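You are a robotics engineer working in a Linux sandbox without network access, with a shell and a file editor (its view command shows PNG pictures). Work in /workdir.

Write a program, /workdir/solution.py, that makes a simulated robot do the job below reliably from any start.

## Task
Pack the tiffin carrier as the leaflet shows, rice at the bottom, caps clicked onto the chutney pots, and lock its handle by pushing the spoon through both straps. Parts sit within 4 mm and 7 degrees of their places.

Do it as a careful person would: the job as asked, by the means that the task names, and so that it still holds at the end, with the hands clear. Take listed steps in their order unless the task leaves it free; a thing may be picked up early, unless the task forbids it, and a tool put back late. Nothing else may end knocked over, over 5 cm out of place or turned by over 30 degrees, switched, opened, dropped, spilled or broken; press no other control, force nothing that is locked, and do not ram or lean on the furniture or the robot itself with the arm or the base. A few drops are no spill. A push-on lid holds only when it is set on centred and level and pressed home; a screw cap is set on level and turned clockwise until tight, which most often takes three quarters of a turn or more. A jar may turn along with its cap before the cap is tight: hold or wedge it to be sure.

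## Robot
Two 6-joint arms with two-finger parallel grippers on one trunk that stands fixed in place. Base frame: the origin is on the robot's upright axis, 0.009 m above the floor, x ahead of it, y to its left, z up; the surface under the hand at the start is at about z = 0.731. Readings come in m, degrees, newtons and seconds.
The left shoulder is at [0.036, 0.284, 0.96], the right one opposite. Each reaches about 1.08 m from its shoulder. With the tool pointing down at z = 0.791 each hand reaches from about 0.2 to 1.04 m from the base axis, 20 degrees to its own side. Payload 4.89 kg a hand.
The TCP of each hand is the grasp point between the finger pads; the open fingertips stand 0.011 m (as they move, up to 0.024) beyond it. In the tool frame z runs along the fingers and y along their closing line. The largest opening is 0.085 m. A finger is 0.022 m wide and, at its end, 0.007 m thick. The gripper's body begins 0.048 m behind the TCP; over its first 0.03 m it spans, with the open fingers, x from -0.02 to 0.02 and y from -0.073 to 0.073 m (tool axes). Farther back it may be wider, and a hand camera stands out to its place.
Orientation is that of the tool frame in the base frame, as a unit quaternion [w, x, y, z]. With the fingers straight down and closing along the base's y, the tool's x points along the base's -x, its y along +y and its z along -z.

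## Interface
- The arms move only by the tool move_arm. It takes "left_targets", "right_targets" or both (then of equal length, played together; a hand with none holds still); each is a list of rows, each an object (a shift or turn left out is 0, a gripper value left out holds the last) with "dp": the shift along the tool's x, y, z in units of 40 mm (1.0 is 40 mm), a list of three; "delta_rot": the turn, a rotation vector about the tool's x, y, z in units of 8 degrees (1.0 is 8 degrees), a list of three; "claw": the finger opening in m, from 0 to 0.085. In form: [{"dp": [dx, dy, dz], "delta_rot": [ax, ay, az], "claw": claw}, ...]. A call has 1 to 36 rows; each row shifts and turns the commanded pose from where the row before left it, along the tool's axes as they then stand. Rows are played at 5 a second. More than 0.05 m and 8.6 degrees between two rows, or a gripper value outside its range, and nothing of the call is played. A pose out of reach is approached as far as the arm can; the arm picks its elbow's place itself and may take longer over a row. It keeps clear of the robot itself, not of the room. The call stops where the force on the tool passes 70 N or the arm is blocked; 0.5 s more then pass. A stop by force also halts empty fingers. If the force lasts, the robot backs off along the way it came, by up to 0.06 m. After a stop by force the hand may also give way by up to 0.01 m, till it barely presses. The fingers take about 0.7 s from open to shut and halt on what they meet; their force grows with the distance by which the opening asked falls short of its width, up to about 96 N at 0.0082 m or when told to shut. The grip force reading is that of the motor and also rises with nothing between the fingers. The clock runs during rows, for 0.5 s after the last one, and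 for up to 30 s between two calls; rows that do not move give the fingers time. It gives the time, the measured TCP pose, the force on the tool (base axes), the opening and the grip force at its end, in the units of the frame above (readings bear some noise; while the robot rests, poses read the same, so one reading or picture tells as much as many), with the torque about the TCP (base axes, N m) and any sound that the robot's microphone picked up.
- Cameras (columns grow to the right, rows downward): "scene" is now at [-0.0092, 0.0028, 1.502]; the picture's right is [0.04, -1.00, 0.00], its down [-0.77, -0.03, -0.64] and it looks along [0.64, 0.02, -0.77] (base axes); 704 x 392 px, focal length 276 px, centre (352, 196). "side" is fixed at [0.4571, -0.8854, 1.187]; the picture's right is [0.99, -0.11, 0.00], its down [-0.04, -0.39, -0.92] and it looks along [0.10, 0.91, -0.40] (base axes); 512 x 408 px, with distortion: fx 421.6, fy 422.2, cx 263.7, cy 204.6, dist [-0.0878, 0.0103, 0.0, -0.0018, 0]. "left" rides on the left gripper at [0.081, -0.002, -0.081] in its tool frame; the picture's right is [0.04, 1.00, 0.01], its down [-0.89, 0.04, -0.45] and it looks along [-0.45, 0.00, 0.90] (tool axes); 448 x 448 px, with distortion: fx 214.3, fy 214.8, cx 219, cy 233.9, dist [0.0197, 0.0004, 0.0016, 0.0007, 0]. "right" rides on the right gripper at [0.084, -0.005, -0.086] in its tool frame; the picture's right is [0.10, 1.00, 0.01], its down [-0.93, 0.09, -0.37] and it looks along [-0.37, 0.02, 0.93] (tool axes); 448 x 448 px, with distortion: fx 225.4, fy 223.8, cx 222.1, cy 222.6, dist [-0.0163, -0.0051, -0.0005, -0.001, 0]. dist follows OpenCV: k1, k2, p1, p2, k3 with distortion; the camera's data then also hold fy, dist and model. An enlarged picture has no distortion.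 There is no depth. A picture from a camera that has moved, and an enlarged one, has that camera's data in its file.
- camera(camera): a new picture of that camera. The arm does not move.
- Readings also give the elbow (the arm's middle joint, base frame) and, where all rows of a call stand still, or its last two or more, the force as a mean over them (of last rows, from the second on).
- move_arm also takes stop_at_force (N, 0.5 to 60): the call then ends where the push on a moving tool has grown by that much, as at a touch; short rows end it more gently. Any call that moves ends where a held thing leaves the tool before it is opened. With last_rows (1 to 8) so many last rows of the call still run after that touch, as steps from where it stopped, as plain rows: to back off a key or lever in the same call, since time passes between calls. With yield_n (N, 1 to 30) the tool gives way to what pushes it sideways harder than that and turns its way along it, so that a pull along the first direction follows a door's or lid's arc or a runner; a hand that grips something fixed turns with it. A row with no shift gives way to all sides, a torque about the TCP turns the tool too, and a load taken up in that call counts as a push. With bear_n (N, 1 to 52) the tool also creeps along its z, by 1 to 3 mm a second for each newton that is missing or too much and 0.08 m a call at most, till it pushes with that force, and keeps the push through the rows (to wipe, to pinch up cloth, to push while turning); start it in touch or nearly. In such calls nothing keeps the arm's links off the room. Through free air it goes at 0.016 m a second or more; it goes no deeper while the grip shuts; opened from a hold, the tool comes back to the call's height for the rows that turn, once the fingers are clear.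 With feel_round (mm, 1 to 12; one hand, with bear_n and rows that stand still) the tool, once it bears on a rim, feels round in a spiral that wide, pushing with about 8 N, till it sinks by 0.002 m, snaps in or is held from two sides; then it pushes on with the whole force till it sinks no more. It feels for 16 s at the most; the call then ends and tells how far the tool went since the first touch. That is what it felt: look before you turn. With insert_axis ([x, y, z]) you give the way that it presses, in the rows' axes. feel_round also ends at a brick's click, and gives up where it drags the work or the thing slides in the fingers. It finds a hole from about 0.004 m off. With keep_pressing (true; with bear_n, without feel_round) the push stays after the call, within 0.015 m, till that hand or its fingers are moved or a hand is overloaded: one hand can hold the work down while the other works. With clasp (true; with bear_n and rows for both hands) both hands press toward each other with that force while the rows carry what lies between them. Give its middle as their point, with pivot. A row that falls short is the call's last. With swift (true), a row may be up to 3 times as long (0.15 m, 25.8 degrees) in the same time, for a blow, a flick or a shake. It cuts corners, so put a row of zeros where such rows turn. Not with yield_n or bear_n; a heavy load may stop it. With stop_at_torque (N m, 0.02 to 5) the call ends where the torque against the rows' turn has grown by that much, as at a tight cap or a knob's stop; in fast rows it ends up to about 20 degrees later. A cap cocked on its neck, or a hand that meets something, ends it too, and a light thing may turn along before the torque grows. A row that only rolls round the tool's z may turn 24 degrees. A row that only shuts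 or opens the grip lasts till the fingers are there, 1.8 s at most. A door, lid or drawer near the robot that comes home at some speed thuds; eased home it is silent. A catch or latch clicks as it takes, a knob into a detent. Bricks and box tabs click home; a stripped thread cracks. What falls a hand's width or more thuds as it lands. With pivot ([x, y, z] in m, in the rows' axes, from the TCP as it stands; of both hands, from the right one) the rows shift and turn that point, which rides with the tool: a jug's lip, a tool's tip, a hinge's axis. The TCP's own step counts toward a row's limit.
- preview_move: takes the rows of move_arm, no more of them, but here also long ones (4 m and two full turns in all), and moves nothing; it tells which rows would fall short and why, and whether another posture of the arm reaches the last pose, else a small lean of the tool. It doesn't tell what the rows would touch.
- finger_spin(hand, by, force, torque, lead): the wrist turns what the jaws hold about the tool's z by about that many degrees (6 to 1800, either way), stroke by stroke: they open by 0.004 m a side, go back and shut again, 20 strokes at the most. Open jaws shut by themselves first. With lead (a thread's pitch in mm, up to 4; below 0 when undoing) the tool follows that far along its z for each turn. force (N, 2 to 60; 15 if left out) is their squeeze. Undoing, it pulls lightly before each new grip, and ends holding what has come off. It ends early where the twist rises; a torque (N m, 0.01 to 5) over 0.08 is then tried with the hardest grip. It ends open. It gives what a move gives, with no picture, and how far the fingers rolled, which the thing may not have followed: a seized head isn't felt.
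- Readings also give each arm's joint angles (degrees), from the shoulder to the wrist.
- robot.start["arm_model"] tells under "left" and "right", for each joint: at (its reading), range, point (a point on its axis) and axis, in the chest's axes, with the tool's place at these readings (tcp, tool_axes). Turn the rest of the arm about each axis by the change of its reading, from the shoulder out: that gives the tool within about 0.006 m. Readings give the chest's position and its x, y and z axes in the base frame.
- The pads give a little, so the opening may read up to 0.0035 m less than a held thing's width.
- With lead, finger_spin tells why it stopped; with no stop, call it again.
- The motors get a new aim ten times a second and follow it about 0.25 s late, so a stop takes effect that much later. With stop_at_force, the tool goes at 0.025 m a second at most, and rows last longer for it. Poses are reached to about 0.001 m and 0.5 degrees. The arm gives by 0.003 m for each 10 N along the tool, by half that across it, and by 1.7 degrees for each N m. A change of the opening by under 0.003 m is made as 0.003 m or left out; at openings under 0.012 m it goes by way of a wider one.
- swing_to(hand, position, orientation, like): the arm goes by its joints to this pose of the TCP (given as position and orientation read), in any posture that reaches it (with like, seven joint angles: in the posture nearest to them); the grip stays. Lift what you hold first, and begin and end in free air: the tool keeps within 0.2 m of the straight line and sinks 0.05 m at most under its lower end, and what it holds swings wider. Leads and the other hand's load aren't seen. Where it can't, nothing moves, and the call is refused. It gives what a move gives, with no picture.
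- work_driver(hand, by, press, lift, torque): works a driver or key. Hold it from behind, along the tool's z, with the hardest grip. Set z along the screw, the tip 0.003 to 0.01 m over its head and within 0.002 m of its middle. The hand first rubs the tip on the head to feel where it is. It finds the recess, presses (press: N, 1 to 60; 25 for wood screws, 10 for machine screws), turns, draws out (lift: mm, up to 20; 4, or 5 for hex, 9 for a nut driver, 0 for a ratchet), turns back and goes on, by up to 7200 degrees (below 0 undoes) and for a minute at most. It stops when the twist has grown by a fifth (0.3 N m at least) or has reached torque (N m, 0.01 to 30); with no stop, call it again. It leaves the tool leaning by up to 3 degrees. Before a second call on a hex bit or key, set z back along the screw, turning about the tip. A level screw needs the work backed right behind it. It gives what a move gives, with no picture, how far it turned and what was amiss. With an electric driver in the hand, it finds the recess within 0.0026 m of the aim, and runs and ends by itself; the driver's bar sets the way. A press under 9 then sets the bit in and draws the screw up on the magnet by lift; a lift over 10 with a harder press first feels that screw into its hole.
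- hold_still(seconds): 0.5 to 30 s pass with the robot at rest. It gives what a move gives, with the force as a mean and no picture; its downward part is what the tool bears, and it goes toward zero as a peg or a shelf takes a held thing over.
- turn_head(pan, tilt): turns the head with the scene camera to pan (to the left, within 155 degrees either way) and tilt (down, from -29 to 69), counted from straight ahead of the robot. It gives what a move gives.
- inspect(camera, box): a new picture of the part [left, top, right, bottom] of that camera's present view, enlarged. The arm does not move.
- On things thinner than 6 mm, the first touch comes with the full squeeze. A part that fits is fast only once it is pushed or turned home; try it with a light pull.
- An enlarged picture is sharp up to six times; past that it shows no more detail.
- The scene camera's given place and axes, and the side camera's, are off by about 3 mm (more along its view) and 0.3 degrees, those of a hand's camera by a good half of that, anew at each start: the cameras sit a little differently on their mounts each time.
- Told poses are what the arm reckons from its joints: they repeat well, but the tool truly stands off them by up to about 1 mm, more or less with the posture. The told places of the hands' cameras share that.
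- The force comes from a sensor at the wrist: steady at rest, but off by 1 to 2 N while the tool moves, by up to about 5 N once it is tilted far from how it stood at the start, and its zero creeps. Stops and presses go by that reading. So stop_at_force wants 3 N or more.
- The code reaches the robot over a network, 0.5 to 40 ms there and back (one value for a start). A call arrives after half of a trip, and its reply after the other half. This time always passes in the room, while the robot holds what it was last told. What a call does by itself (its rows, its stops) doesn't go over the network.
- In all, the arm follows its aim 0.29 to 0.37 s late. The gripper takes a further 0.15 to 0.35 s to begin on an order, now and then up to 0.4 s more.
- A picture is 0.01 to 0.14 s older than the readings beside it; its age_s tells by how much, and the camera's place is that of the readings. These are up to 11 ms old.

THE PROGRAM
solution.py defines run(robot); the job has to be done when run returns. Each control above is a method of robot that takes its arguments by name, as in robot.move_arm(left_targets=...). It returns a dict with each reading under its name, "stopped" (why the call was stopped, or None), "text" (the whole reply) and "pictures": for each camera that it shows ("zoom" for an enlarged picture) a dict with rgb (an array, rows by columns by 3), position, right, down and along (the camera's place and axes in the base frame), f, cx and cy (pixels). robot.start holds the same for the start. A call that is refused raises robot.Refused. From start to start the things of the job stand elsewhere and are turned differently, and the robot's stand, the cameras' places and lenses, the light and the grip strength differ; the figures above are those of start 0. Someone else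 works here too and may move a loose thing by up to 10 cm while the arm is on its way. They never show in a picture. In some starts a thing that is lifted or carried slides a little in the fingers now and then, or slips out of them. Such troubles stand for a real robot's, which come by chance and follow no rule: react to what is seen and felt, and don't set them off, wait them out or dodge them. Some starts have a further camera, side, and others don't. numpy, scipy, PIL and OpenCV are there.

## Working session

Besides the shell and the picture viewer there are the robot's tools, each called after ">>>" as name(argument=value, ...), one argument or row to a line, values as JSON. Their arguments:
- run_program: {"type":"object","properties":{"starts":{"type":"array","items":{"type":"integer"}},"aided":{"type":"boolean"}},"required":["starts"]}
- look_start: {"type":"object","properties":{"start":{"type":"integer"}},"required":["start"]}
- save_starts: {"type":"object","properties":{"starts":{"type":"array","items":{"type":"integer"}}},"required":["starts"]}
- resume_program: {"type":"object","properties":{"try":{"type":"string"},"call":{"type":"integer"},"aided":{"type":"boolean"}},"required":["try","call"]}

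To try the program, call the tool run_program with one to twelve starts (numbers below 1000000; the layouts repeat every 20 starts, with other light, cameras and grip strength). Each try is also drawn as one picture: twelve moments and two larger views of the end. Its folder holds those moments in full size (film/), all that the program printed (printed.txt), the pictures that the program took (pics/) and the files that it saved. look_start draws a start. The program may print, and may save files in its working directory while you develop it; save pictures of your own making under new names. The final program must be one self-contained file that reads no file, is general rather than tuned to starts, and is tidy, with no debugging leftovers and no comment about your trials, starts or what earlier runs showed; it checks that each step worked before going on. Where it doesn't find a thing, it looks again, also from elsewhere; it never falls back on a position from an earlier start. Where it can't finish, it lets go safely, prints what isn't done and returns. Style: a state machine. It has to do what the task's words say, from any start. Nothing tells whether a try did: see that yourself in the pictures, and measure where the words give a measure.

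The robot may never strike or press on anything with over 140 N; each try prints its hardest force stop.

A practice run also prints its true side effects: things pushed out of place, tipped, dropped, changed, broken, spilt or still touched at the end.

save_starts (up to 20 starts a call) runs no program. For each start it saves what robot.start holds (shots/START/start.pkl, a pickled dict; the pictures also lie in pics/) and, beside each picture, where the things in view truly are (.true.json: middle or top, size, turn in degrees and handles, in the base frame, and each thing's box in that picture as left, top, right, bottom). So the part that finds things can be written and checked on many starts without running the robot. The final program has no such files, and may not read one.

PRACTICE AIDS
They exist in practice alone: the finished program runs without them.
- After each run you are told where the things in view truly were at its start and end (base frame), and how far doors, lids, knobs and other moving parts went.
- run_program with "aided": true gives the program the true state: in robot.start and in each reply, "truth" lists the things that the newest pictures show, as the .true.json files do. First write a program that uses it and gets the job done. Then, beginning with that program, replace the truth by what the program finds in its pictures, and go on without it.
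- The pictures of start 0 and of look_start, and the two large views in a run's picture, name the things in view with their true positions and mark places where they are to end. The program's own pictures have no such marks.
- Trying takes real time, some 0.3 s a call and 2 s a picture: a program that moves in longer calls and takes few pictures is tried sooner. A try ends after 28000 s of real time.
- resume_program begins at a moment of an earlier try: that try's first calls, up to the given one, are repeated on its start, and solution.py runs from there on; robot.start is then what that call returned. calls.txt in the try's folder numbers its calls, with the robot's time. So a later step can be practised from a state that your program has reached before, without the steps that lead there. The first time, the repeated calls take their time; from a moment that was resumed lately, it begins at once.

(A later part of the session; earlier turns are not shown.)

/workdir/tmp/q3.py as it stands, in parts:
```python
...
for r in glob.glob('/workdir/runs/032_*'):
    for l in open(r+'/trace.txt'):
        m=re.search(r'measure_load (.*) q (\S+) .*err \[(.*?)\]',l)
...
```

>>> run_program(
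  starts=[100,101,102,103,104,105,106,107,108,109],
  aided=true,
)

```text
start 100: the program ran to its end; ended at 1203 s after 659 calls; force stops 0; side effects: tf lid was dropped, not set down; tf pot1 was dropped, not set down; tf handle was dropped, not set down; tf cap0 was dropped, not set down; picture: runs/035_start100/film.png
truly, at the start (base frame, m): lemon rice tin middle [0.543, 0.198, 0.765], turned 90.0 degrees; quartered tiffin tin middle [0.547, -0.186, 0.765], turned 28.0 degrees; green lined tiffin tin middle [0.72, 0.208, 0.765], turned 128.0 degrees; small idli middle [0.508, -0.338, 0.753], turned -135.0 degrees; small idli middle [0.495, 0.426, 0.742], turned -145.0 degrees; small idli middle [0.628, 0.366, 0.753], turned -174.0 degrees; small idli middle [0.794, 0.385, 0.745], turned 47.0 degrees; chutney pot middle [0.681, 0.393, 0.756], turned 78.0 degrees; laddu middle [0.62, 0.147, 0.758], turned 24.0 degrees; chutney pot middle [0.681, -0.282, 0.756], turned -163.0 degrees; laddu middle [0.646, -0.072, 0.758], turned -7.0 degrees; tiffin lid middle [0.711, -0.173, 0.751], turned -32.0 degrees; tiffin carrier handle middle [0.578, 0.012, 0.77], turned -68.0 degrees; long locking spoon middle [0.511, 0.02, 0.755], turned -88.0 degrees; blue pot cap middle [0.616, -0.292, 0.748], turned 21.0 degrees; blue pot cap middle [0.801, -0.325, 0.744], turned -16.0 degrees
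truly, at the end (base frame, m): lemon rice tin middle [0.695, 0.03, 0.769], turned 92.0 degrees; quartered tiffin tin middle [0.695, 0.031, 0.812], turned 92.0 degrees; green lined tiffin tin middle [0.696, 0.032, 0.855], turned 92.0 degrees; small idli middle [0.508, -0.338, 0.753], turned -135.0 degrees; small idli middle [0.495, 0.426, 0.742], turned -145.0 degrees; small idli middle [0.628, 0.366, 0.753], turned -174.0 degrees; small idli middle [0.794, 0.385, 0.745], turned 47.0 degrees; chutney pot middle [0.729, 0.033, 0.849], turned 81.0 degrees; laddu middle [0.596, 0.194, 0.758], turned 17.0 degrees; chutney pot middle [0.665, 0.03, 0.849], turned -73.0 degrees; laddu middle [0.646, -0.072, 0.758], turned -7.0 degrees; tiffin lid middle [0.697, 0.032, 0.883], turned -12.0 degrees; tiffin carrier handle middle [0.695, 0.029, 0.92], turned 92.0 degrees; long locking spoon middle [0.696, 0.01, 0.898], turned -89.0 degrees; blue pot cap middle [0.668, -0.138, 0.748], turned -4.0 degrees; blue pot cap middle [0.729, 0.033, 0.862], turned 3.0 degrees

start 101: the program ran to its end; ended at 1118 s after 639 calls; force stops 0; side effects: tf handle was dropped, not set down; picture: runs/035_start101/film.png
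truly, at the start (base frame, m): lemon rice tin middle [0.649, 0.208, 0.783], turned -71.0 degrees; quartered tiffin tin middle [0.456, 0.221, 0.783], turned -168.0 degrees; green lined tiffin tin middle [0.485, -0.179, 0.783], turned 122.0 degrees; small idli middle [0.61, -0.339, 0.77], turned -23.0 degrees; small idli middle [0.511, 0.425, 0.758], turned -27.0 degrees; small idli middle [0.425, 0.42, 0.758], turned 84.0 degrees; small idli middle [0.656, 0.356, 0.77], turned -153.0 degrees; chutney pot middle [0.426, -0.288, 0.773], turned 45.0 degrees; laddu middle [0.459, 0.323, 0.775], turned 148.0 degrees; chutney pot middle [0.406, 0.328, 0.773], turned -51.0 degrees; laddu middle [0.55, -0.11, 0.775], turned 138.0 degrees; tiffin lid middle [0.648, -0.151, 0.768], turned -67.0 degrees; tiffin carrier handle middle [0.503, 0.027, 0.787], turned 101.0 degrees; long locking spoon middle [0.434, 0.004, 0.772], turned -87.0 degrees; blue pot cap middle [0.526, -0.342, 0.764], turned 69.0 degrees; blue pot cap middle [0.759, -0.299, 0.759], turned 166.0 degrees
truly, at the end (base frame, m): lemon rice tin middle [0.627, 0.017, 0.787], turned -87.0 degrees; quartered tiffin tin middle [0.627, 0.017, 0.831], turned -88.0 degrees; green lined tiffin tin middle [0.628, 0.016, 0.876], turned 92.0 degrees; small idli middle [0.61, -0.339, 0.77], turned -23.0 degrees; small idli middle [0.511, 0.425, 0.758], turned -27.0 degrees; small idli middle [0.425, 0.42, 0.758], turned 84.0 degrees; small idli middle [0.656, 0.356, 0.77], turned -153.0 degrees; chutney pot middle [0.661, 0.018, 0.87], turned -14.0 degrees; laddu middle [0.459, 0.323, 0.775], turned 148.0 degrees; chutney pot middle [0.593, 0.014, 0.87], turned -159.0 degrees; laddu middle [0.55, -0.109, 0.775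], turned 138.0 degrees; tiffin lid middle [0.628, 0.016, 0.906], turned -34.0 degrees; tiffin carrier handle middle [0.501, 0.074, 0.771], turned 89.0 degrees; long locking spoon middle [0.434, 0.004, 0.772], turned -87.0 degrees; blue pot cap middle [0.593, 0.014, 0.884], turned -97.0 degrees; blue pot cap middle [0.661, 0.018, 0.884], turned 172.0 degrees

start 102: the program ran to its end; ended at 1057 s after 578 calls; force stops 0; side effects: none; picture: runs/035_start102/film.png
truly, at the start (base frame, m): lemon rice tin middle [0.495, 0.153, 0.768], turned 82.0 degrees; quartered tiffin tin middle [0.475, -0.233, 0.768], turned 64.0 degrees; green lined tiffin tin middle [0.668, 0.16, 0.768], turned 144.0 degrees; small idli middle [0.442, 0.345, 0.756], turned -31.0 degrees; small idli middle [0.527, 0.361, 0.75], turned -15.0 degrees; small idli middle [0.635, 0.369, 0.745], turned -146.0 degrees; small idli middle [0.727, 0.318, 0.756], turned 69.0 degrees; chutney pot middle [0.439, -0.348, 0.759], turned 17.0 degrees; laddu middle [0.58, 0.091, 0.761], turned 0.0 degrees; chutney pot middle [0.579, -0.336, 0.759], turned -58.0 degrees; laddu middle [0.573, -0.129, 0.761], turned -75.0 degrees; tiffin lid middle [0.642, -0.212, 0.754], turned -21.0 degrees; tiffin carrier handle middle [0.517, -0.04, 0.772], turned 105.0 degrees; long locking spoon middle [0.45, -0.019, 0.758], turned -93.0 degrees; blue pot cap middle [0.52, -0.345, 0.751], turned 137.0 degrees; blue pot cap middle [0.774, -0.371, 0.739], turned -42.0 degrees
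truly, at the end (base frame, m): lemon rice tin middle [0.632, -0.032, 0.772], turned 86.0 degrees; quartered tiffin tin middle [0.633, -0.033, 0.815], turned 86.0 degrees; green lined tiffin tin middle [0.633, -0.033, 0.858], turned 86.0 degrees; small idli middle [0.442, 0.345, 0.756], turned -31.0 degrees; small idli middle [0.527, 0.362, 0.75], turned -14.0 degrees; small idli middle [0.635, 0.369, 0.745], turned -146.0 degrees; small idli middle [0.727, 0.318, 0.756], turned 69.0 degrees; chutney pot middle [0.665, -0.035, 0.852], turned -40.0 degrees; laddu middle [0.58, 0.091, 0.761], turned 0.0 degrees; chutney pot middle [0.602, -0.032, 0.852], turned -17.0 degrees; laddu middle [0.573, -0.128, 0.761], turned -75.0 degrees; tiffin lid middle [0.634, -0.033, 0.886], turned 1.0 degrees; tiffin carrier handle middle [0.481, 0.145, 0.772], turned -36.0 degrees; long locking spoon middle [0.45, -0.019, 0.758], turned -93.0 degrees; blue pot cap middle [0.665, -0.035, 0.865], turned -92.0 degrees; blue pot cap middle [0.602, -0.032, 0.865], turned 9.0 degrees

start 103: the program ran to its end; ended at 1458 s after 924 calls; force stops 0; side effects: none; picture: runs/035_start103/film.png
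truly, at the start (base frame, m): lemon rice tin middle [0.48, 0.201, 0.774], turned -151.0 degrees; quartered tiffin tin middle [0.641, 0.242, 0.774], turned -109.0 degrees; green lined tiffin tin middle [0.511, -0.198, 0.774], turned 35.0 degrees; small idli middle [0.659, -0.3, 0.761], turned 7.0 degrees; small idli middle [0.468, 0.419, 0.749], turned 98.0 degrees; small idli middle [0.584, 0.422, 0.754], turned 77.0 degrees; small idli middle [0.722, 0.389, 0.753], turned 40.0 degrees; chutney pot middle [0.461, -0.324, 0.764], turned 85.0 degrees; laddu middle [0.56, 0.111, 0.766], turned 169.0 degrees; chutney pot middle [0.406, 0.358, 0.764], turned 147.0 degrees; laddu middle [0.397, 0.034, 0.755], turned -111.0 degrees; tiffin lid middle [0.673, -0.174, 0.759], turned 82.0 degrees; tiffin carrier handle middle [0.508, 0.005, 0.778], turned -89.0 degrees; long locking spoon middle [0.462, 0.012, 0.763], turned -87.0 degrees; blue pot cap middle [0.574, -0.292, 0.756], turned 33.0 degrees; blue pot cap middle [0.797, -0.379, 0.744], turned -91.0 degrees
truly, at the end (base frame, m): lemon rice tin middle [0.643, 0.032, 0.777], turned -83.0 degrees; quartered tiffin tin middle [0.643, 0.03, 0.821], turned -83.0 degrees; green lined tiffin tin middle [0.643, 0.029, 0.864], turned 97.0 degrees; small idli middle [0.659, -0.3, 0.761], turned 7.0 degrees; small idli middle [0.468, 0.419, 0.749], turned 98.0 degrees; small idli middle [0.584, 0.424, 0.753], turned 78.0 degrees; small idli middle [0.723, 0.389, 0.753], turned 39.0 degrees; chutney pot middle [0.611, 0.023, 0.859], turned 152.0 degrees; laddu middle [0.56, 0.111, 0.766], turned 169.0 degrees; chutney pot middle [0.675, 0.032, 0.859], turned 172.0 degrees; laddu middle [0.397, 0.034, 0.755], turned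 -111.0 degrees; tiffin lid middle [0.642, 0.034, 0.895], turned 88.0 degrees; tiffin carrier handle middle [0.506, -0.008, 0.762], turned -83.0 degrees; long locking spoon middle [0.462, 0.012, 0.763], turned -87.0 degrees; blue pot cap middle [0.675, 0.032, 0.872], turned 27.0 degrees; blue pot cap middle [0.474, 0.202, 0.756], turned 97.0 degrees

start 104: the program ran to its end; ended at 1138 s after 665 calls; force stops 0; side effects: tf cap1 was dropped, not set down; picture: runs/035_start104/film.png
truly, at the start (base frame, m): lemon rice tin middle [0.57, 0.215, 0.777], turned -141.0 degrees; quartered tiffin tin middle [0.521, -0.196, 0.777], turned -20.0 degrees; green lined tiffin tin middle [0.747, 0.207, 0.777], turned -19.0 degrees; small idli middle [0.509, 0.352, 0.764], turned 118.0 degrees; small idli middle [0.636, 0.412, 0.757], turned 74.0 degrees; small idli middle [0.705, 0.381, 0.764], turned -6.0 degrees; small idli middle [0.821, 0.31, 0.764], turned -93.0 degrees; chutney pot middle [0.466, -0.305, 0.767], turned -5.0 degrees; laddu middle [0.584, 0.323, 0.769], turned 13.0 degrees; chutney pot middle [0.626, -0.362, 0.767], turned 163.0 degrees; laddu middle [0.614, -0.069, 0.769], turned -96.0 degrees; tiffin lid middle [0.687, -0.224, 0.762], turned -166.0 degrees; tiffin carrier handle middle [0.566, -0.007, 0.781], turned 74.0 degrees; long locking spoon middle [0.506, 0.026, 0.767], turned -91.0 degrees; blue pot cap middle [0.547, -0.303, 0.759], turned -21.0 degrees; blue pot cap middle [0.706, -0.359, 0.759], turned -122.0 degrees
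truly, at the end (base frame, m): lemon rice tin middle [0.696, 0.003, 0.781], turned -96.0 degrees; quartered tiffin tin middle [0.697, 0.004, 0.825], turned -96.0 degrees; green lined tiffin tin middle [0.697, 0.002, 0.87], turned -96.0 degrees; small idli middle [0.509, 0.352, 0.764], turned 118.0 degrees; small idli middle [0.636, 0.413, 0.757], turned 74.0 degrees; small idli middle [0.705, 0.381, 0.764], turned -6.0 degrees; small idli middle [0.821, 0.31, 0.764], turned -93.0 degrees; chutney pot middle [0.585, -0.084, 0.775], turned 42.0 degrees; laddu middle [0.584, 0.323, 0.769], turned 13.0 degrees; chutney pot middle [0.73, 0.0, 0.865], turned -159.0 degrees; laddu middle [0.618, -0.063, 0.769], turned -100.0 degrees; tiffin lid middle [0.697, 0.002, 0.9], turned -148.0 degrees; tiffin carrier handle middle [0.696, 0.003, 0.937], turned 84.0 degrees; long locking spoon middle [0.481, 0.04, 0.754], turned -40.0 degrees; blue pot cap middle [0.729, 0.0, 0.878], turned -12.0 degrees; blue pot cap middle [0.706, -0.358, 0.759], turned -119.0 degrees

start 105: the program ran to its end; ended at 1072 s after 572 calls; force stops 0; side effects: tf cap1 on the floor; picture: runs/035_start105/film.png
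truly, at the start (base frame, m): lemon rice tin middle [0.478, -0.23, 0.771], turned -167.0 degrees; quartered tiffin tin middle [0.69, 0.157, 0.771], turned -160.0 degrees; green lined tiffin tin middle [0.52, 0.187, 0.771], turned 151.0 degrees; small idli middle [0.46, 0.279, 0.758], turned -97.0 degrees; small idli middle [0.581, 0.379, 0.748], turned -91.0 degrees; small idli middle [0.65, 0.373, 0.747], turned 112.0 degrees; small idli middle [0.797, 0.29, 0.752], turned -108.0 degrees; chutney pot middle [0.434, -0.382, 0.761], turned 151.0 degrees; laddu middle [0.582, 0.079, 0.763], turned -25.0 degrees; chutney pot middle [0.593, -0.386, 0.761], turned 23.0 degrees; laddu middle [0.554, -0.15, 0.763], turned -151.0 degrees; tiffin lid middle [0.639, -0.236, 0.756], turned -1.0 degrees; tiffin carrier handle middle [0.509, -0.052, 0.775], turned 80.0 degrees; long locking spoon middle [0.464, -0.02, 0.761], turned -96.0 degrees; blue pot cap middle [0.5, -0.341, 0.753], turned -93.0 degrees; blue pot cap middle [0.766, -0.411, 0.741], turned -167.0 degrees
truly, at the end (base frame, m): lemon rice tin middle [0.653, -0.036, 0.775], turned -95.0 degrees; quartered tiffin tin middle [0.653, -0.037, 0.819], turned -96.0 degrees; green lined tiffin tin middle [0.654, -0.036, 0.863], turned 85.0 degrees; small idli middle [0.46, 0.279, 0.758], turned -97.0 degrees; small idli middle [0.581, 0.379, 0.747], turned -90.0 degrees; small idli middle [0.65, 0.373, 0.747], turned 112.0 degrees; small idli middle [0.797, 0.29, 0.752], turned -107.0 degrees; chutney pot middle [0.553, -0.19, 0.769], turned 105.0 degrees; laddu middle [0.582, 0.079, 0.763], turned -25.0 degrees; chutney pot middle [0.687, -0.038, 0.857], turned 77.0 degrees; laddu middle [0.554, -0.149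, 0.763], turned -151.0 degrees; tiffin lid middle [0.654, -0.037, 0.892], turned -3.0 degrees; tiffin carrier handle middle [0.653, -0.038, 0.929], turned 85.0 degrees; long locking spoon middle [0.651, -0.057, 0.907], turned -95.0 degrees; blue pot cap middle [0.687, -0.038, 0.87], turned -83.0 degrees; blue pot cap middle [0.932, -2.131, 0.001], turned -21.0 degrees

start 106: the program ran to its end; ended at 1233 s after 711 calls; force stops 0; side effects: tf cap1 was dropped, not set down; picture: runs/035_start106/film.png
truly, at the start (base frame, m): lemon rice tin middle [0.552, -0.161, 0.781], turned 86.0 degrees; quartered tiffin tin middle [0.733, 0.249, 0.781], turned -160.0 degrees; green lined tiffin tin middle [0.558, 0.243, 0.781], turned -35.0 degrees; small idli middle [0.633, 0.44, 0.756], turned 143.0 degrees; small idli middle [0.483, 0.35, 0.768], turned -149.0 degrees; small idli middle [0.787, 0.368, 0.768], turned -2.0 degrees; small idli middle [0.768, 0.435, 0.756], turned 102.0 degrees; chutney pot middle [0.516, -0.282, 0.771], turned 149.0 degrees; laddu middle [0.659, 0.115, 0.773], turned -91.0 degrees; chutney pot middle [0.695, -0.337, 0.771], turned 130.0 degrees; laddu middle [0.621, -0.072, 0.773], turned -172.0 degrees; tiffin lid middle [0.711, -0.177, 0.766], turned 114.0 degrees; tiffin carrier handle middle [0.591, 0.045, 0.785], turned 90.0 degrees; long locking spoon middle [0.516, 0.028, 0.77], turned -88.0 degrees; blue pot cap middle [0.589, -0.282, 0.763], turned 75.0 degrees; blue pot cap middle [0.896, -0.221, 0.751], turned 75.0 degrees
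truly, at the end (base frame, m): lemon rice tin middle [0.708, 0.028, 0.785], turned 90.0 degrees; quartered tiffin tin middle [0.709, 0.027, 0.829], turned -90.0 degrees; green lined tiffin tin middle [0.708, 0.028, 0.873], turned -90.0 degrees; small idli middle [0.633, 0.44, 0.756], turned 143.0 degrees; small idli middle [0.483, 0.35, 0.768], turned -149.0 degrees; small idli middle [0.787, 0.368, 0.768], turned -2.0 degrees; small idli middle [0.768, 0.435, 0.756], turned 102.0 degrees; chutney pot middle [0.741, 0.029, 0.867], turned 120.0 degrees; laddu middle [0.659, 0.115, 0.773], turned -91.0 degrees; chutney pot middle [0.676, 0.028, 0.867], turned 173.0 degrees; laddu middle [0.621, -0.072, 0.773], turned -172.0 degrees; tiffin lid middle [0.709, 0.027, 0.902], turned 118.0 degrees; tiffin carrier handle middle [0.708, 0.026, 0.94], turned 90.0 degrees; long locking spoon middle [0.707, 0.01, 0.917], turned -90.0 degrees; blue pot cap middle [0.741, 0.029, 0.88], turned 45.0 degrees; blue pot cap middle [0.86, -0.166, 0.771], turned -5.0 degrees

start 107: the program ran to its end; ended at 1455 s after 860 calls; force stops 0; side effects: none; picture: runs/035_start107/film.png
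truly, at the start (base frame, m): lemon rice tin middle [0.668, 0.177, 0.772], turned 48.0 degrees; quartered tiffin tin middle [0.538, -0.248, 0.772], turned -88.0 degrees; green lined tiffin tin middle [0.5, 0.172, 0.772], turned 95.0 degrees; small idli middle [0.742, 0.369, 0.758], turned 52.0 degrees; small idli middle [0.607, 0.345, 0.758], turned -39.0 degrees; small idli middle [0.45, 0.336, 0.758], turned -90.0 degrees; small idli middle [0.496, -0.352, 0.758], turned 84.0 degrees; chutney pot middle [0.579, 0.293, 0.761], turned 8.0 degrees; laddu middle [0.584, 0.076, 0.764], turned -22.0 degrees; chutney pot middle [0.708, -0.352, 0.761], turned 81.0 degrees; laddu middle [0.61, -0.113, 0.764], turned 94.0 degrees; tiffin lid middle [0.721, -0.229, 0.756], turned -24.0 degrees; tiffin carrier handle middle [0.534, -0.027, 0.776], turned 109.0 degrees; long locking spoon middle [0.487, -0.035, 0.761], turned -82.0 degrees; blue pot cap middle [0.556, -0.379, 0.753], turned 20.0 degrees; blue pot cap middle [0.876, -0.273, 0.741], turned 13.0 degrees
truly, at the end (base frame, m): lemon rice tin middle [0.681, -0.029, 0.776], turned 97.0 degrees; quartered tiffin tin middle [0.681, -0.028, 0.822], turned -83.0 degrees; green lined tiffin tin middle [0.681, -0.028, 0.867], turned 96.0 degrees; small idli middle [0.742, 0.369, 0.758], turned 52.0 degrees; small idli middle [0.608, 0.345, 0.758], turned -39.0 degrees; small idli middle [0.451, 0.335, 0.758], turned -90.0 degrees; small idli middle [0.496, -0.353, 0.758], turned 84.0 degrees; chutney pot middle [0.648, -0.031, 0.861], turned -63.0 degrees; laddu middle [0.584, 0.076, 0.764], turned -22.0 degrees; chutney pot middle [0.714, -0.024, 0.861], turned 171.0 degrees; laddu middle [0.61, -0.113, 0.764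], turned 94.0 degrees; tiffin lid middle [0.682, -0.027, 0.898], turned -19.0 degrees; tiffin carrier handle middle [0.552, 0.034, 0.76], turned -18.0 degrees; long locking spoon middle [0.487, -0.035, 0.761], turned -82.0 degrees; blue pot cap middle [0.714, -0.024, 0.875], turned 71.0 degrees; blue pot cap middle [0.648, -0.031, 0.875], turned -99.0 degrees

start 108: the program ran to its end; ended at 1126 s after 634 calls; force stops 0; side effects: none; picture: runs/035_start108/film.png
truly, at the start (base frame, m): lemon rice tin middle [0.457, -0.111, 0.78], turned 111.0 degrees; quartered tiffin tin middle [0.419, 0.287, 0.78], turned -82.0 degrees; green lined tiffin tin middle [0.62, 0.332, 0.78], turned 129.0 degrees; small idli middle [0.437, 0.509, 0.756], turned -81.0 degrees; small idli middle [0.5, 0.474, 0.767], turned -115.0 degrees; small idli middle [0.616, 0.51, 0.759], turned -36.0 degrees; small idli middle [0.437, -0.269, 0.767], turned -30.0 degrees; chutney pot middle [0.421, 0.411, 0.77], turned 77.0 degrees; laddu middle [0.554, 0.204, 0.772], turned -47.0 degrees; chutney pot middle [0.625, -0.204, 0.77], turned -133.0 degrees; laddu middle [0.552, 0.009, 0.772], turned -86.0 degrees; tiffin lid middle [0.621, -0.068, 0.765], turned -53.0 degrees; tiffin carrier handle middle [0.471, 0.087, 0.784], turned -83.0 degrees; long locking spoon middle [0.417, 0.097, 0.77], turned -86.0 degrees; blue pot cap middle [0.505, -0.22, 0.762], turned -160.0 degrees; blue pot cap middle [0.69, -0.317, 0.751], turned -21.0 degrees
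truly, at the end (base frame, m): lemon rice tin middle [0.604, 0.111, 0.784], turned 92.0 degrees; quartered tiffin tin middle [0.605, 0.112, 0.827], turned -87.0 degrees; green lined tiffin tin middle [0.604, 0.111, 0.871], turned 93.0 degrees; small idli middle [0.437, 0.509, 0.756], turned -81.0 degrees; small idli middle [0.5, 0.474, 0.767], turned -115.0 degrees; small idli middle [0.616, 0.511, 0.759], turned -36.0 degrees; small idli middle [0.437, -0.269, 0.767], turned -30.0 degrees; chutney pot middle [0.572, 0.109, 0.865], turned -150.0 degrees; laddu middle [0.554, 0.204, 0.772], turned -47.0 degrees; chutney pot middle [0.637, 0.112, 0.865], turned -11.0 degrees; laddu middle [0.552, 0.009, 0.772], turned -86.0 degrees; tiffin lid middle [0.605, 0.11, 0.9], turned -34.0 degrees; tiffin carrier handle middle [0.615, 0.112, 0.943], turned -93.0 degrees; long locking spoon middle [0.417, 0.097, 0.77], turned -86.0 degrees; blue pot cap middle [0.637, 0.112, 0.878], turned -157.0 degrees; blue pot cap middle [0.572, 0.109, 0.878], turned 44.0 degrees

start 109: the program ran to its end; ended at 1131 s after 623 calls; force stops 0; side effects: none; picture: runs/035_start109/film.png
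truly, at the start (base frame, m): lemon rice tin middle [0.668, 0.2, 0.776], turned -122.0 degrees; quartered tiffin tin middle [0.61, -0.234, 0.776], turned 163.0 degrees; green lined tiffin tin middle [0.831, 0.16, 0.776], turned -172.0 degrees; small idli middle [0.639, 0.365, 0.762], turned 137.0 degrees; small idli middle [0.798, 0.281, 0.762], turned 35.0 degrees; small idli middle [0.751, 0.346, 0.762], turned 59.0 degrees; small idli middle [0.578, -0.34, 0.762], turned -49.0 degrees; chutney pot middle [0.88, 0.331, 0.765], turned 35.0 degrees; laddu middle [0.716, 0.071, 0.768], turned -99.0 degrees; chutney pot middle [0.731, -0.396, 0.765], turned -110.0 degrees; laddu middle [0.707, -0.125, 0.768], turned -119.0 degrees; tiffin lid middle [0.802, -0.258, 0.76], turned 147.0 degrees; tiffin carrier handle middle [0.668, 0.032, 0.78], turned -75.0 degrees; long locking spoon middle [0.601, -0.023, 0.765], turned -94.0 degrees; blue pot cap middle [0.643, -0.39, 0.757], turned 178.0 degrees; blue pot cap middle [0.926, -0.359, 0.745], turned 169.0 degrees
truly, at the end (base frame, m): lemon rice tin middle [0.803, -0.039, 0.78], turned -95.0 degrees; quartered tiffin tin middle [0.803, -0.04, 0.826], turned 85.0 degrees; green lined tiffin tin middle [0.803, -0.039, 0.871], turned -96.0 degrees; small idli middle [0.639, 0.365, 0.762], turned 137.0 degrees; small idli middle [0.798, 0.281, 0.762], turned 35.0 degrees; small idli middle [0.751, 0.346, 0.762], turned 59.0 degrees; small idli middle [0.578, -0.34, 0.762], turned -49.0 degrees; chutney pot middle [0.837, -0.042, 0.865], turned 134.0 degrees; laddu middle [0.716, 0.071, 0.768], turned -99.0 degrees; chutney pot middle [0.77, -0.036, 0.865], turned 20.0 degrees; laddu middle [0.707, -0.125, 0.768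], turned -119.0 degrees; tiffin lid middle [0.895, -0.244, 0.757], turned -119.0 degrees; tiffin carrier handle middle [0.803, -0.042, 0.926], turned -96.0 degrees; long locking spoon middle [0.601, -0.023, 0.765], turned -94.0 degrees; blue pot cap middle [0.837, -0.042, 0.879], turned 82.0 degrees; blue pot cap middle [0.77, -0.036, 0.879], turned 68.0 degrees
```

```bash
cd /workdir; grep -E "FELL|GAVE|Traceback|Error" runs/035_start*/trace.txt | sed -e 's#runs/035_start##; s#/trace.txt##; s/\.0//g; s/  */ /g' | cut -c1-120
```

```text
100: 192 FELL pot 1 from [ 0.8 -0.1 228.3] to [([362, 0, 12], 0), ([-312, 28, 12], 0)]
100: 250 FELL pot 2 from [ 24.2 103. 235.6] to [([0, -32, 105], 0), ([-298, 23, 12], 0)]
100: 309 FELL cap 1 from [ 71.5 150.1 224.6] to [([-261, 64, 4], 0), ([-360, -90, -0], 20)]
100: 378 FELL cap 2 from [ 44.4 155. 227. ] to [([-173, 32, 11], 0), ([1, -33, 118], 0)]
100: 453 GAVE UP cap 2
100: 488 FELL lid from [ -0.8 -0.2 227.7] to [([-208, -11, 14], 7)]
100: 543 FELL handle from [ -8.3 19.9 261.3] to [([-14, 120, 26], 0)]
100: 599 FELL spoon from [ 2.3 -89.6 263.9] to [([-54, 187, 10], 6)]
101: 193 FELL pot 1 from [ 0.6 -1.5 169.7] to [([-295, 214, 14], 0), ([318, 198, 14], 0)]
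101: 251 FELL pot 2 from [ 143.3 -128.1 242.2] to [([0, -33, 111], 0), ([231, 103, 14], 0)]
101: 330 FELL cap 1 from [103.2 219.8 229.2] to [([-107, -46, 12], 163), ([-321, -118, -0], 15)]
101: 399 FELL cap 2 from [-10.9 77.7 236.6] to [([-89, -86, 5], 0), ([0, -34, 125], 0)]
101: 472 FELL lid from [ -0.4 0.2 232.4] to [([-168, -13, 9], 0)]
101: 531 FELL handle from [174.8 73.8 268.7] to [([63, 123, 12], 92)]
101: 638 GAVE UP handle
102: 192 FELL pot 1 from [ 1.1 -0.3 225.9] to [([-339, 179, 13], 0), ([-308, 34, 13], 0)]
102: 279 FELL pot 2 from [ -0.8 -0.4 225.8] to [([-3, -33, 106], 0), ([-305, -35, 13], 0)]
102: 334 FELL cap 1 from [ 0.5 -0.6 229.4] to [([-320, 92, 5], 0), ([-341, -159, -7], 0)]
102: 401 FELL cap 2 from [-79.5 103.9 233.2] to [([-2, -34, 119], 0), ([-279, -83, 5], 0)]
102: 469 FELL lid from [ -0. -0.8 224.6] to [([-181, -22, 8], 0)]
102: 524 FELL handle from [ 64.5 86.5 256.8] to [([167, 160, 26], 180)]
102: 577 GAVE UP handle
103: 207 FELL pot 1 from [ 0.1 0.1 187.1] to [([-355, 204, 12], 0), ([349, 205, 12], 0)]
103: 267 FELL pot 2 from [ -0.1 0.8 229.3] to [([-431, 146, -0], 0), ([4, -30, 107], 0)]
103: 326 FELL cap 1 from [ 0.2 0.2 209.2] to [([-315, 100, 4], 0), ([-525, -69, -8], 180)]
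103: 397 FELL cap 2 from [-42. 270.9 237.8] to [([4, -31, 120], 0), ([-366, -136, -8], 180)]
103: 654 GAVE UP cap 2
103: 670 FELL lid from [ 0.2 -0. 227.3] to [([-207, -13, 7], 0)]
103: 780 GAVE UP lid
103: 797 FELL handle from [124.9 -32.4 262. ] to [([-25, 141, 10], 92)]
103: 923 GAVE UP handle
104: 223 FELL pot 1 from [196.7 227.8 241.3] to [([-99, 102, 21], 93), ([-371, 32, 13], 0)]
104: 429 GAVE UP pot 2
104: 445 FELL cap 1 from [ -0.6 0.1 223.9] to [([-321, 117, 5], 0), ([-359, -47, 5], 0)]
104: 511 FELL lid from [-51.2 150. 242.1] to [([-155, 20, 8], 0)]
104: 568 FELL handle from [ -5.3 -19. 264.6] to [([-21, 129, 27], 0)]
104: 622 FELL spoon from [ -0.7 -90.4 267.6] to [([3, 214, 1], 1)]
104: 664 GAVE UP spoon
105: 197 FELL pot 1 from [ 78. 161.7 242. ] to [([-219, 130, 13], 0), ([-354, 25, 13], 0)]
105: 253 FELL pot 2 from [ 48.6 54. 236. ] to [([-163, 84, 21], 90), ([1, -33, 109], 0)]
105: 333 GAVE UP pot 2
105: 350 FELL cap 1 from [ -3.4 165. 238.5] to [([-318, 122, 5], 0), ([-1352, 636, -727], 91)]
105: 415 FELL lid from [ 23.9 107.1 238.3] to [([-162, -11, 8], 0)]
105: 473 FELL handle from [ -4. -19.6 263.8] to [([-29, 140, 27], 0)]
105: 527 FELL spoon from [-10.5 -88.8 244.6] to [([-25, 183, 15], 8)]
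106: 235 FELL pot 1 from [ 1.9 0.2 231.6] to [([-227, 180, 13], 0), ([-364, 26, 13], 0)]
106: 294 FELL pot 2 from [ 0.4 -0.6 231.5] to [([1, -31, 109], 0), ([-364, 21, 13], 0)]
106: 350 FELL cap 1 from [ -0. 0.1 234.8] to [([-309, 121, 5], 0), ([-258, -191, -7], 180)]
106: 417 FELL cap 2 from [-71.6 143.5 239.8] to [([2, -32, 122], 0), ([-192, -150, 13], 91)]
106: 510 GAVE UP cap 2
106: 545 FELL lid from [ -0.7 -0.2 231.7] to [([-203, 0, 8], 0)]
106: 604 FELL handle from [ -1.8 20.2 264.4] to [([18, 120, 27], 0)]
106: 659 FELL spoon from [ 1.7 -91.8 267.7] to [([-48, 194, 12], 6)]
107: 423 FELL pot 1 from [ 1.6 3.2 238.1] to [([320, 91, 12], 0), ([-334, -9, 12], 0)]
107: 506 FELL pot 2 from [ 8.4 0.3 193.2] to [([240, 96, 12], 0), ([-1, -34, 112], 0)]
107: 563 FELL cap 1 from [ 0. -0.5 242.1] to [([-350, 136, 4], 0), ([-256, -187, -8], 0)]
107: 629 FELL cap 2 from [ -0.1 -0.1 154.8] to [([-1, -33, 126], 0), ([-244, -199, -8], 0)]
107: 695 FELL lid from [ -0. -0.2 237.2] to [([-206, -33, 7], 0)]
107: 752 FELL handle from [ 73.8 66.1 273. ] to [([63, 126, 11], 92)]
107: 859 GAVE UP handle
108: 211 FELL pot 1 from [ 134.2 -131.4 236.5] to [([224, 68, 12], 0), ([-317, -1, 12], 0)]
108: 272 FELL pot 2 from [ 149.7 -164.1 242.7] to [([77, -64, 12], 0), ([-2, -33, 107], 0)]
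108: 332 FELL cap 1 from [ 2.7 112.8 235.5] to [([-325, 120, 4], 0), ([-413, -59, -7], 0)]
108: 401 FELL cap 2 from [-95.6 192. 235.9] to [([-2, -32, 120], 0), ([-287, -5, 4], 0)]
108: 469 FELL lid from [ -0.4 -0.1 186.4] to [([-180, -5, 7], 0)]
108: 525 FELL handle from [188.3 -43.6 262.8] to [([-1, -11, 185], 15)]
108: 633 GAVE UP handle
109: 213 FELL pot 1 from [ 90.5 250.8 246.9] to [([378, -39, 13], 0), ([-116, -81, 13], 0)]
109: 273 FELL pot 2 from [ -0.7 -0.1 239.1] to [([3, -33, 113], 0), ([-115, -84, 13], 0)]
109: 328 FELL cap 1 from [ -0.8 0. 242.4] to [([-363, 123, 5], 0), ([-305, -154, -7], 0)]
109: 393 FELL cap 2 from [ -1.3 0.1 242.4] to [([3, -34, 127], 0), ([-306, -154, -7], 0)]
109: 459 FELL lid from [ 24.4 138.4 250.9] to [([-192, -113, 5], 163)]
109: 567 GAVE UP lid
109: 584 FELL handle from [ -5.3 19.4 272.8] to [([59, 141, 28], 0)]
```

```bash
cd /workdir; for r in runs/035_start*; do awk -v r=${r#runs/035_start} '/FELL/{exit} /TROUBLE/{print r,$0}' $r/trace.txt; done; awk '/FELL/{exit} {print}' runs/035_start107/trace.txt | grep -E "#|TROUBLE|AIM|cost|TAKE|SET|[lr] .*TOUCH" | grep -v -E "look|remeasure (idli|laddu|pot|cap|lid|handle|spoon)" | sed 's/  */ /g' | cut -c1-150 | awk '{k=($3=="measure_load"||$NF=="TOUCH"); c=k?c+1:0} c<8' | sed -n 4,75p
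```

```text
103  141 !! TROUBLE it has moved
103  149 !! TROUBLE it isn't where it was last seen
106  214 !! TROUBLE it has moved
107  191 !! TROUBLE it doesn't sit right
107  286 !! TROUBLE it doesn't go into its place
108  186 !! TROUBLE it slipped
109  149 !! TROUBLE it has shifted in the fingers
109  157 !! TROUBLE it was set aside for a better grip
 53 #3 calibrate frame q 0.58 [680.2 -24.7 748.6] d [-10.4 -2. 1.9] yaw 91.9 tilt 0.0 
 60 #4 remeasure rice tin q 0.71 [667.8 177.9 748.1] d [-0.4 -0.2 1.2] yaw 47.6 tilt 0.0 | err [-0.2 0.9 1.1] yaw -0.4 tilt* 0
 61 cost 0.80 [716.2 133.7 808.6] yaw 48 pitch -0.0 roll 0.0 way [ 0. 0. 45.] cpu 0.5
 61 TAKE rice tin right
 68 #6 take rice tin q 0.79 [667.8 176.4 747.7] d [-0. -1.5 -0.4] yaw 47.6 tilt 0.0 | err [-0.2 -0.6 0.7] yaw -0.4 tilt* 0
 73 #7 measure_load rice tin q 0.74 [667.7 176.7 792. ] d [-1.1 -0.5 0.3] yaw 47.5 tilt 0.5 | err [-0.1 -1.3 1. ] yaw -0.5 tilt* 0
 74 AIM rice tin 
 79 #8 measure_load rice tin q 0.80 [701.2 37.2 964.3] d [-0.1 0.6 0.4] yaw 91.3 tilt 0.3 | err [ 0.3 -0.9 1.3] yaw -0.7 tilt* 1
 79 #9 remeasure frame q 0.81 [680.1 -26.3 748.6] d [-0.1 -1.6 0. ] yaw 92.2 tilt 0.0 
 79 cost 0.25 [745.3 -24. 813.1] yaw 92 pitch -0.4 roll -0.7 way [ 0. 0. 188.9] cpu 0.4
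 83 #10 measure_load rice tin q 0.80 [680.3 -25.9 941.3] d [ 0.1 0. -0.3] yaw 92.6 tilt 0.2 | err [-0.8 -1. 0.3] yaw -0.4 tilt* 1
 88 l {'stop_at_force': 4} [614. -19.9 813.3] F [-1.3, 0.8, -2.3] w 4.1 g 66.3 TOUCH 
 88 r {'stop_at_force': 4} [745.8 -24.2 813.2] F [-1.0, -1.5, 0.9] w 4.1 g 66.3 TOUCH 
 97 #11 remeasure rice tin q 0.73 [680.1 -26. 751.9] d [ 0. 0.3 -0.2] yaw 93.1 tilt 0.0 | err [ 0.1 -1. 0.9] yaw 0.1 tilt* 0
 97 #12 remeasure rice tin q 0.77 [680.1 -26. 751.2] d [-0.5 -0.3 1.4] yaw 93.0 tilt 0.0 | err [ 0.1 -1. 0.2] yaw 0.0 tilt* 0
 97 #13 check rice tin q 0.73 [680.1 -26. 751.9] d [ 0. 0.3 -0.2] yaw 93.1 tilt 0.0 | err [ 0.1 -1. 0.9] yaw 0.1 tilt* 0
 101 #14 remeasure quartered tin q 0.67 [ 537.7 -248.1 747.5] d [0.2 0.1 0.4] yaw -87.6 tilt 0.0 | err [-0.3 -0.1 0.5] yaw 0.4 tilt* 0
 101 cost 0.34 [ 603.1 -245.3 803.9] yaw -88 pitch -0.0 roll 0.0 way [ 0. 0. 45.] cpu 0.6
 101 TAKE quartered tin right
 108 #20 take quartered tin q 0.74 [ 538. -248. 747.9] d [0.3 0.1 0.3] yaw -87.4 tilt 0.0 | err [-0. 0. 0.9] yaw 0.6 tilt* 0
 113 #21 measure_load quartered tin q 0.82 [ 536.9 -251.3 791.7] d [-0.7 -2. 0.4] yaw -90.8 tilt 0.7 | err [-0.8 -0.2 0.7] yaw 0.2 tilt* 1
 114 AIM quartered tin 
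 119 #22 measure_load quartered tin q 0.83 [ 541.8 -111.8 963.1] d [-0.1 -0.4 -0.1] yaw -85.5 tilt 0.6 | err [-0.3 -0.6 0.1] yaw 0.5 tilt* 2
 119 #23 remeasure rice tin q 0.59 [679.9 -25.6 751.2] d [-0.2 0.4 -0.6] yaw 93.1 tilt 0.0 | err [-0.1 -0.6 0.2] yaw 0.1 tilt* 0
 119 #24 remeasure straps q 0.00 [680.1 -26.3 748.6] d [-0. -0. -0.] yaw 92.2 tilt 0.0 
 119 cost 0.21 [744.3 -17. 855.3] yaw -83 pitch 0.2 roll 1.6 way [ 0.2 -0.7 143.8] cpu 0.4
 123 #25 measure_load quartered tin q 0.79 [680.6 -28.1 940.7] d [ 0.2 -0.2 -0.2] yaw -85.9 tilt 0.5 | err [-0.6 -0.2 0.7] yaw 1.1 tilt* 2
 126 l {'stop_at_force': 4} [613.9 -26.6 946.6] F [-0.8, 4.5, -1.2] w 4.1 g 65.9 TOUCH 
 126 r {'stop_at_force': 4} [744.6 -17.9 948.6] F [-1.8, -4.4, 0.7] w 3.3 g 65.4 TOUCH 
 127 l {'stop_at_force': 4} [613.9 -28.1 945.2] F [-0.2, 3.3, -3.4] w 4.1 g 66.7 TOUCH 
 127 r {'stop_at_force': 4} [744.6 -18.3 947.5] F [-0.8, -3.9, -0.9] w 3.3 g 65.7 TOUCH 
 128 l {'stop_at_force': 4} [614. -27.9 939. ] F [0.1, 4.1, -1.2] w 4.1 g 65.7 TOUCH 
 128 r {'stop_at_force': 4} [744.5 -18.2 941.4] F [-1.6, -3.5, -1.3] w 3.3 g 65.4 TOUCH 
 191 #36 remeasure quartered tin q 0.67 [681. -29.6 797. ] d [ 1.1 -4. -0.2] yaw 94.2 tilt 0.0 | err [ 0. -0.6 -0. ] yaw 0.2 tilt* 0
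 191 #37 remeasure quartered tin q 0.68 [681. -29.6 796.6] d [ 0.1 0. -0.6] yaw 94.2 tilt 0.0 | err [ 0. -0.6 -0.4] yaw 0.2 tilt* 0
 191 #38 check quartered tin q 0.67 [681. -29.6 797. ] d [ 1.1 -4. -0.2] yaw 94.2 tilt 0.0 | err [ 0. -0.6 -0. ] yaw 0.2 tilt* 0
 191 !! TROUBLE it doesn't sit right
 195 #39 remeasure quartered tin q 0.60 [681.1 -29.7 797.2] d [ 0.1 -0.1 0. ] yaw 94.2 tilt 0.0 | err [ 0.1 -0.7 0.2] yaw 0.2 tilt* 0
 195 #40 remeasure quartered tin q 0.60 [681. -29.5 796.8] d [-0. 0.1 -0.3] yaw 94.2 tilt 0.0 | err [ 0. -0.5 -0.2] yaw 0.2 tilt* 0
 195 cost 0.33 [746.4 -24.9 853.6] yaw -86 pitch -0.0 roll 0.0 way [ 0. 0. 45.] cpu 0.6
 195 TAKE quartered tin right
 205 #46 take quartered tin q 0.65 [681.4 -29.4 797.3] d [0.3 0.2 0.1] yaw 94.3 tilt 0.0 | err [ 0.4 -0.4 0.3] yaw 0.3 tilt* 0
 210 #47 measure_load quartered tin q 0.77 [680.8 -29.8 841.4] d [-0.7 -0.5 -0.3] yaw 94.3 tilt 1.1 | err [-0.7 -0.6 0.4] yaw 0.3 tilt* 0
 211 AIM quartered tin 
 216 #48 measure_load quartered tin q 0.82 [535.7 -99.5 964.7] d [-0.5 0.8 0.4] yaw 92.3 tilt 0.8 | err [-0.9 0.5 0.7] yaw 0.3 tilt* 1
 216 #49 remeasure rice tin q 0.58 [680.5 -27.9 751. ] d [ 0.6 -2.3 -0.2] yaw 94.9 tilt 0.0 | err [-0.5 0.1 0. ] yaw -0.1 tilt* 0
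 216 #50 remeasure straps q 0.00 [680.1 -26.3 748.6] d [0. 0. 0.] yaw 92.2 tilt 0.0 
 216 cost 0.13 [745.1 -23. 855.4] yaw -85 pitch 0.1 roll 1.9 way [ -0.4 1.7 144.1] cpu 0.3
 220 #51 measure_load quartered tin q 0.77 [680.3 -27.5 940.8] d [ 0. -0.4 -0.2] yaw 95.3 tilt 0.3 | err [-0.8 -0.5 0.8] yaw 0.3 tilt* 2
 224 l {'stop_at_force': 4} [614.2 -27.9 855.7] F [-1.5, 3.3, -2.4] w 4.1 g 66.2 TOUCH 
 224 r {'stop_at_force': 4} [745.2 -24. 858.2] F [0.4, -3.4, 0.7] w 4.1 g 66.3 TOUCH 
 225 l {'stop_at_force': 4} [614.1 -28.1 855.8] F [-2.0, 2.0, -2.4] w 4.1 g 65.9 TOUCH 
 225 r {'stop_at_force': 4} [745.1 -23.5 858.2] F [0.6, -2.2, -0.4] w 4.1 g 66.2 TOUCH 
 227 #52 measure_load quartered tin q 0.71 [680.6 -28.8 803.1] d [ 0.3 -0.4 -0.1] yaw 95.7 tilt 0.4 | err [-0.4 0. 1.1] yaw 0.7 tilt* 2
 229 l {'stop_at_force': 4} [614.1 -27.5 855.7] F [-1.4, 1.5, -1.5] w 4.1 g 66.3 TOUCH 
 286 !! TROUBLE it doesn't go into its place
 287 #64 measure_load quartered tin q 0.79 [682.7 -26.4 802.3] d [ 0.1 -0.4 0.1] yaw 96.1 tilt 0.5 | err [-0.4 -0.6 0.3] yaw 1.1 tilt* 2
 290 AIM quartered tin 
 296 #65 measure_load quartered tin q 0.82 [ 535.6 -104.4 963.4] d [-0.3 0.2 0.5] yaw 95.1 tilt 0.8 | err [-0. -0.4 0.4] yaw 1.1 tilt* 1
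 296 #66 remeasure rice tin q 0.63 [682.2 -29.1 751.2] d [ 1.7 -1.1 0.2] yaw 95.9 tilt 0.0 | err [-0.8 -0.1 0.2] yaw -0.1 tilt* 0
 296 #67 remeasure straps q 0.00 [680.1 -26.3 748.6] d [ 0. -0. -0.] yaw 92.2 tilt 0.0 
 296 cost 0.12 [746.7 -22.7 855.5] yaw -84 pitch -0.1 roll 1.9 way [ -2.1 2.8 143.9] cpu 0.3
 301 #68 measure_load quartered tin q 0.78 [680.3 -26.5 940.8] d [ 0.2 0.2 -0.7] yaw 95.6 tilt 0.3 | err [-0.9 -0.6 0.8] yaw 0.6 tilt* 2
 303 l {'stop_at_force': 4} [614.2 -27.3 949.4] F [-1.4, 2.9, -1.4] w 4.1 g 66.5 TOUCH 
 303 r {'stop_at_force': 4} [745.1 -21.9 952.7] F [1.1, -3.2, 0.2] w 4.1 g 66.5 TOUCH 
 304 l {'stop_at_force': 4} [614. -27.1 949.7] F [-1.1, 1.8, -2.4] w 4.1 g 66.9 TOUCH 
 304 r {'stop_at_force': 4} [744.8 -21.2 952.6] F [1.0, -2.0, 0.2] w 4.1 g 66.4 TOUCH 
 306 #69 measure_load quartered tin q 0.76 [680.4 -26.5 896.6] d [ 0.1 -0.2 -0.6] yaw 95.9 tilt 0.4 | err [-0.6 -0.6 -0.4] yaw 0.9 tilt* 2
 308 l {'stop_at_force': 4} [614.1 -26.1 926.7] F [-0.9, 3.0, -2.4] w 4.1 g 66.1 TOUCH 
 349 #73 remeasure quartered tin q 0.69 [680.9 -30.3 797. ] d [-1.3 -1.2 -0.1] yaw 96.0 tilt 0.0 | err [-0.1 -0.3 0. ] yaw 0.0 tilt* 0
 349 #74 remeasure quartered tin q 0.69 [680.9 -30.3 796.8] d [-0.3 -0.2 -0.3] yaw 96.0 tilt 0.0 | err [-0.1 -0.3 -0.2] yaw 0.0 tilt* 0
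 349 #75 check quartered tin q 0.69 [680.9 -30.3 797. ] d [-1.3 -1.2 -0.1] yaw 96.0 tilt 0.0 | err [-0.1 -0.3 0. ] yaw 0.0 tilt* 0
```

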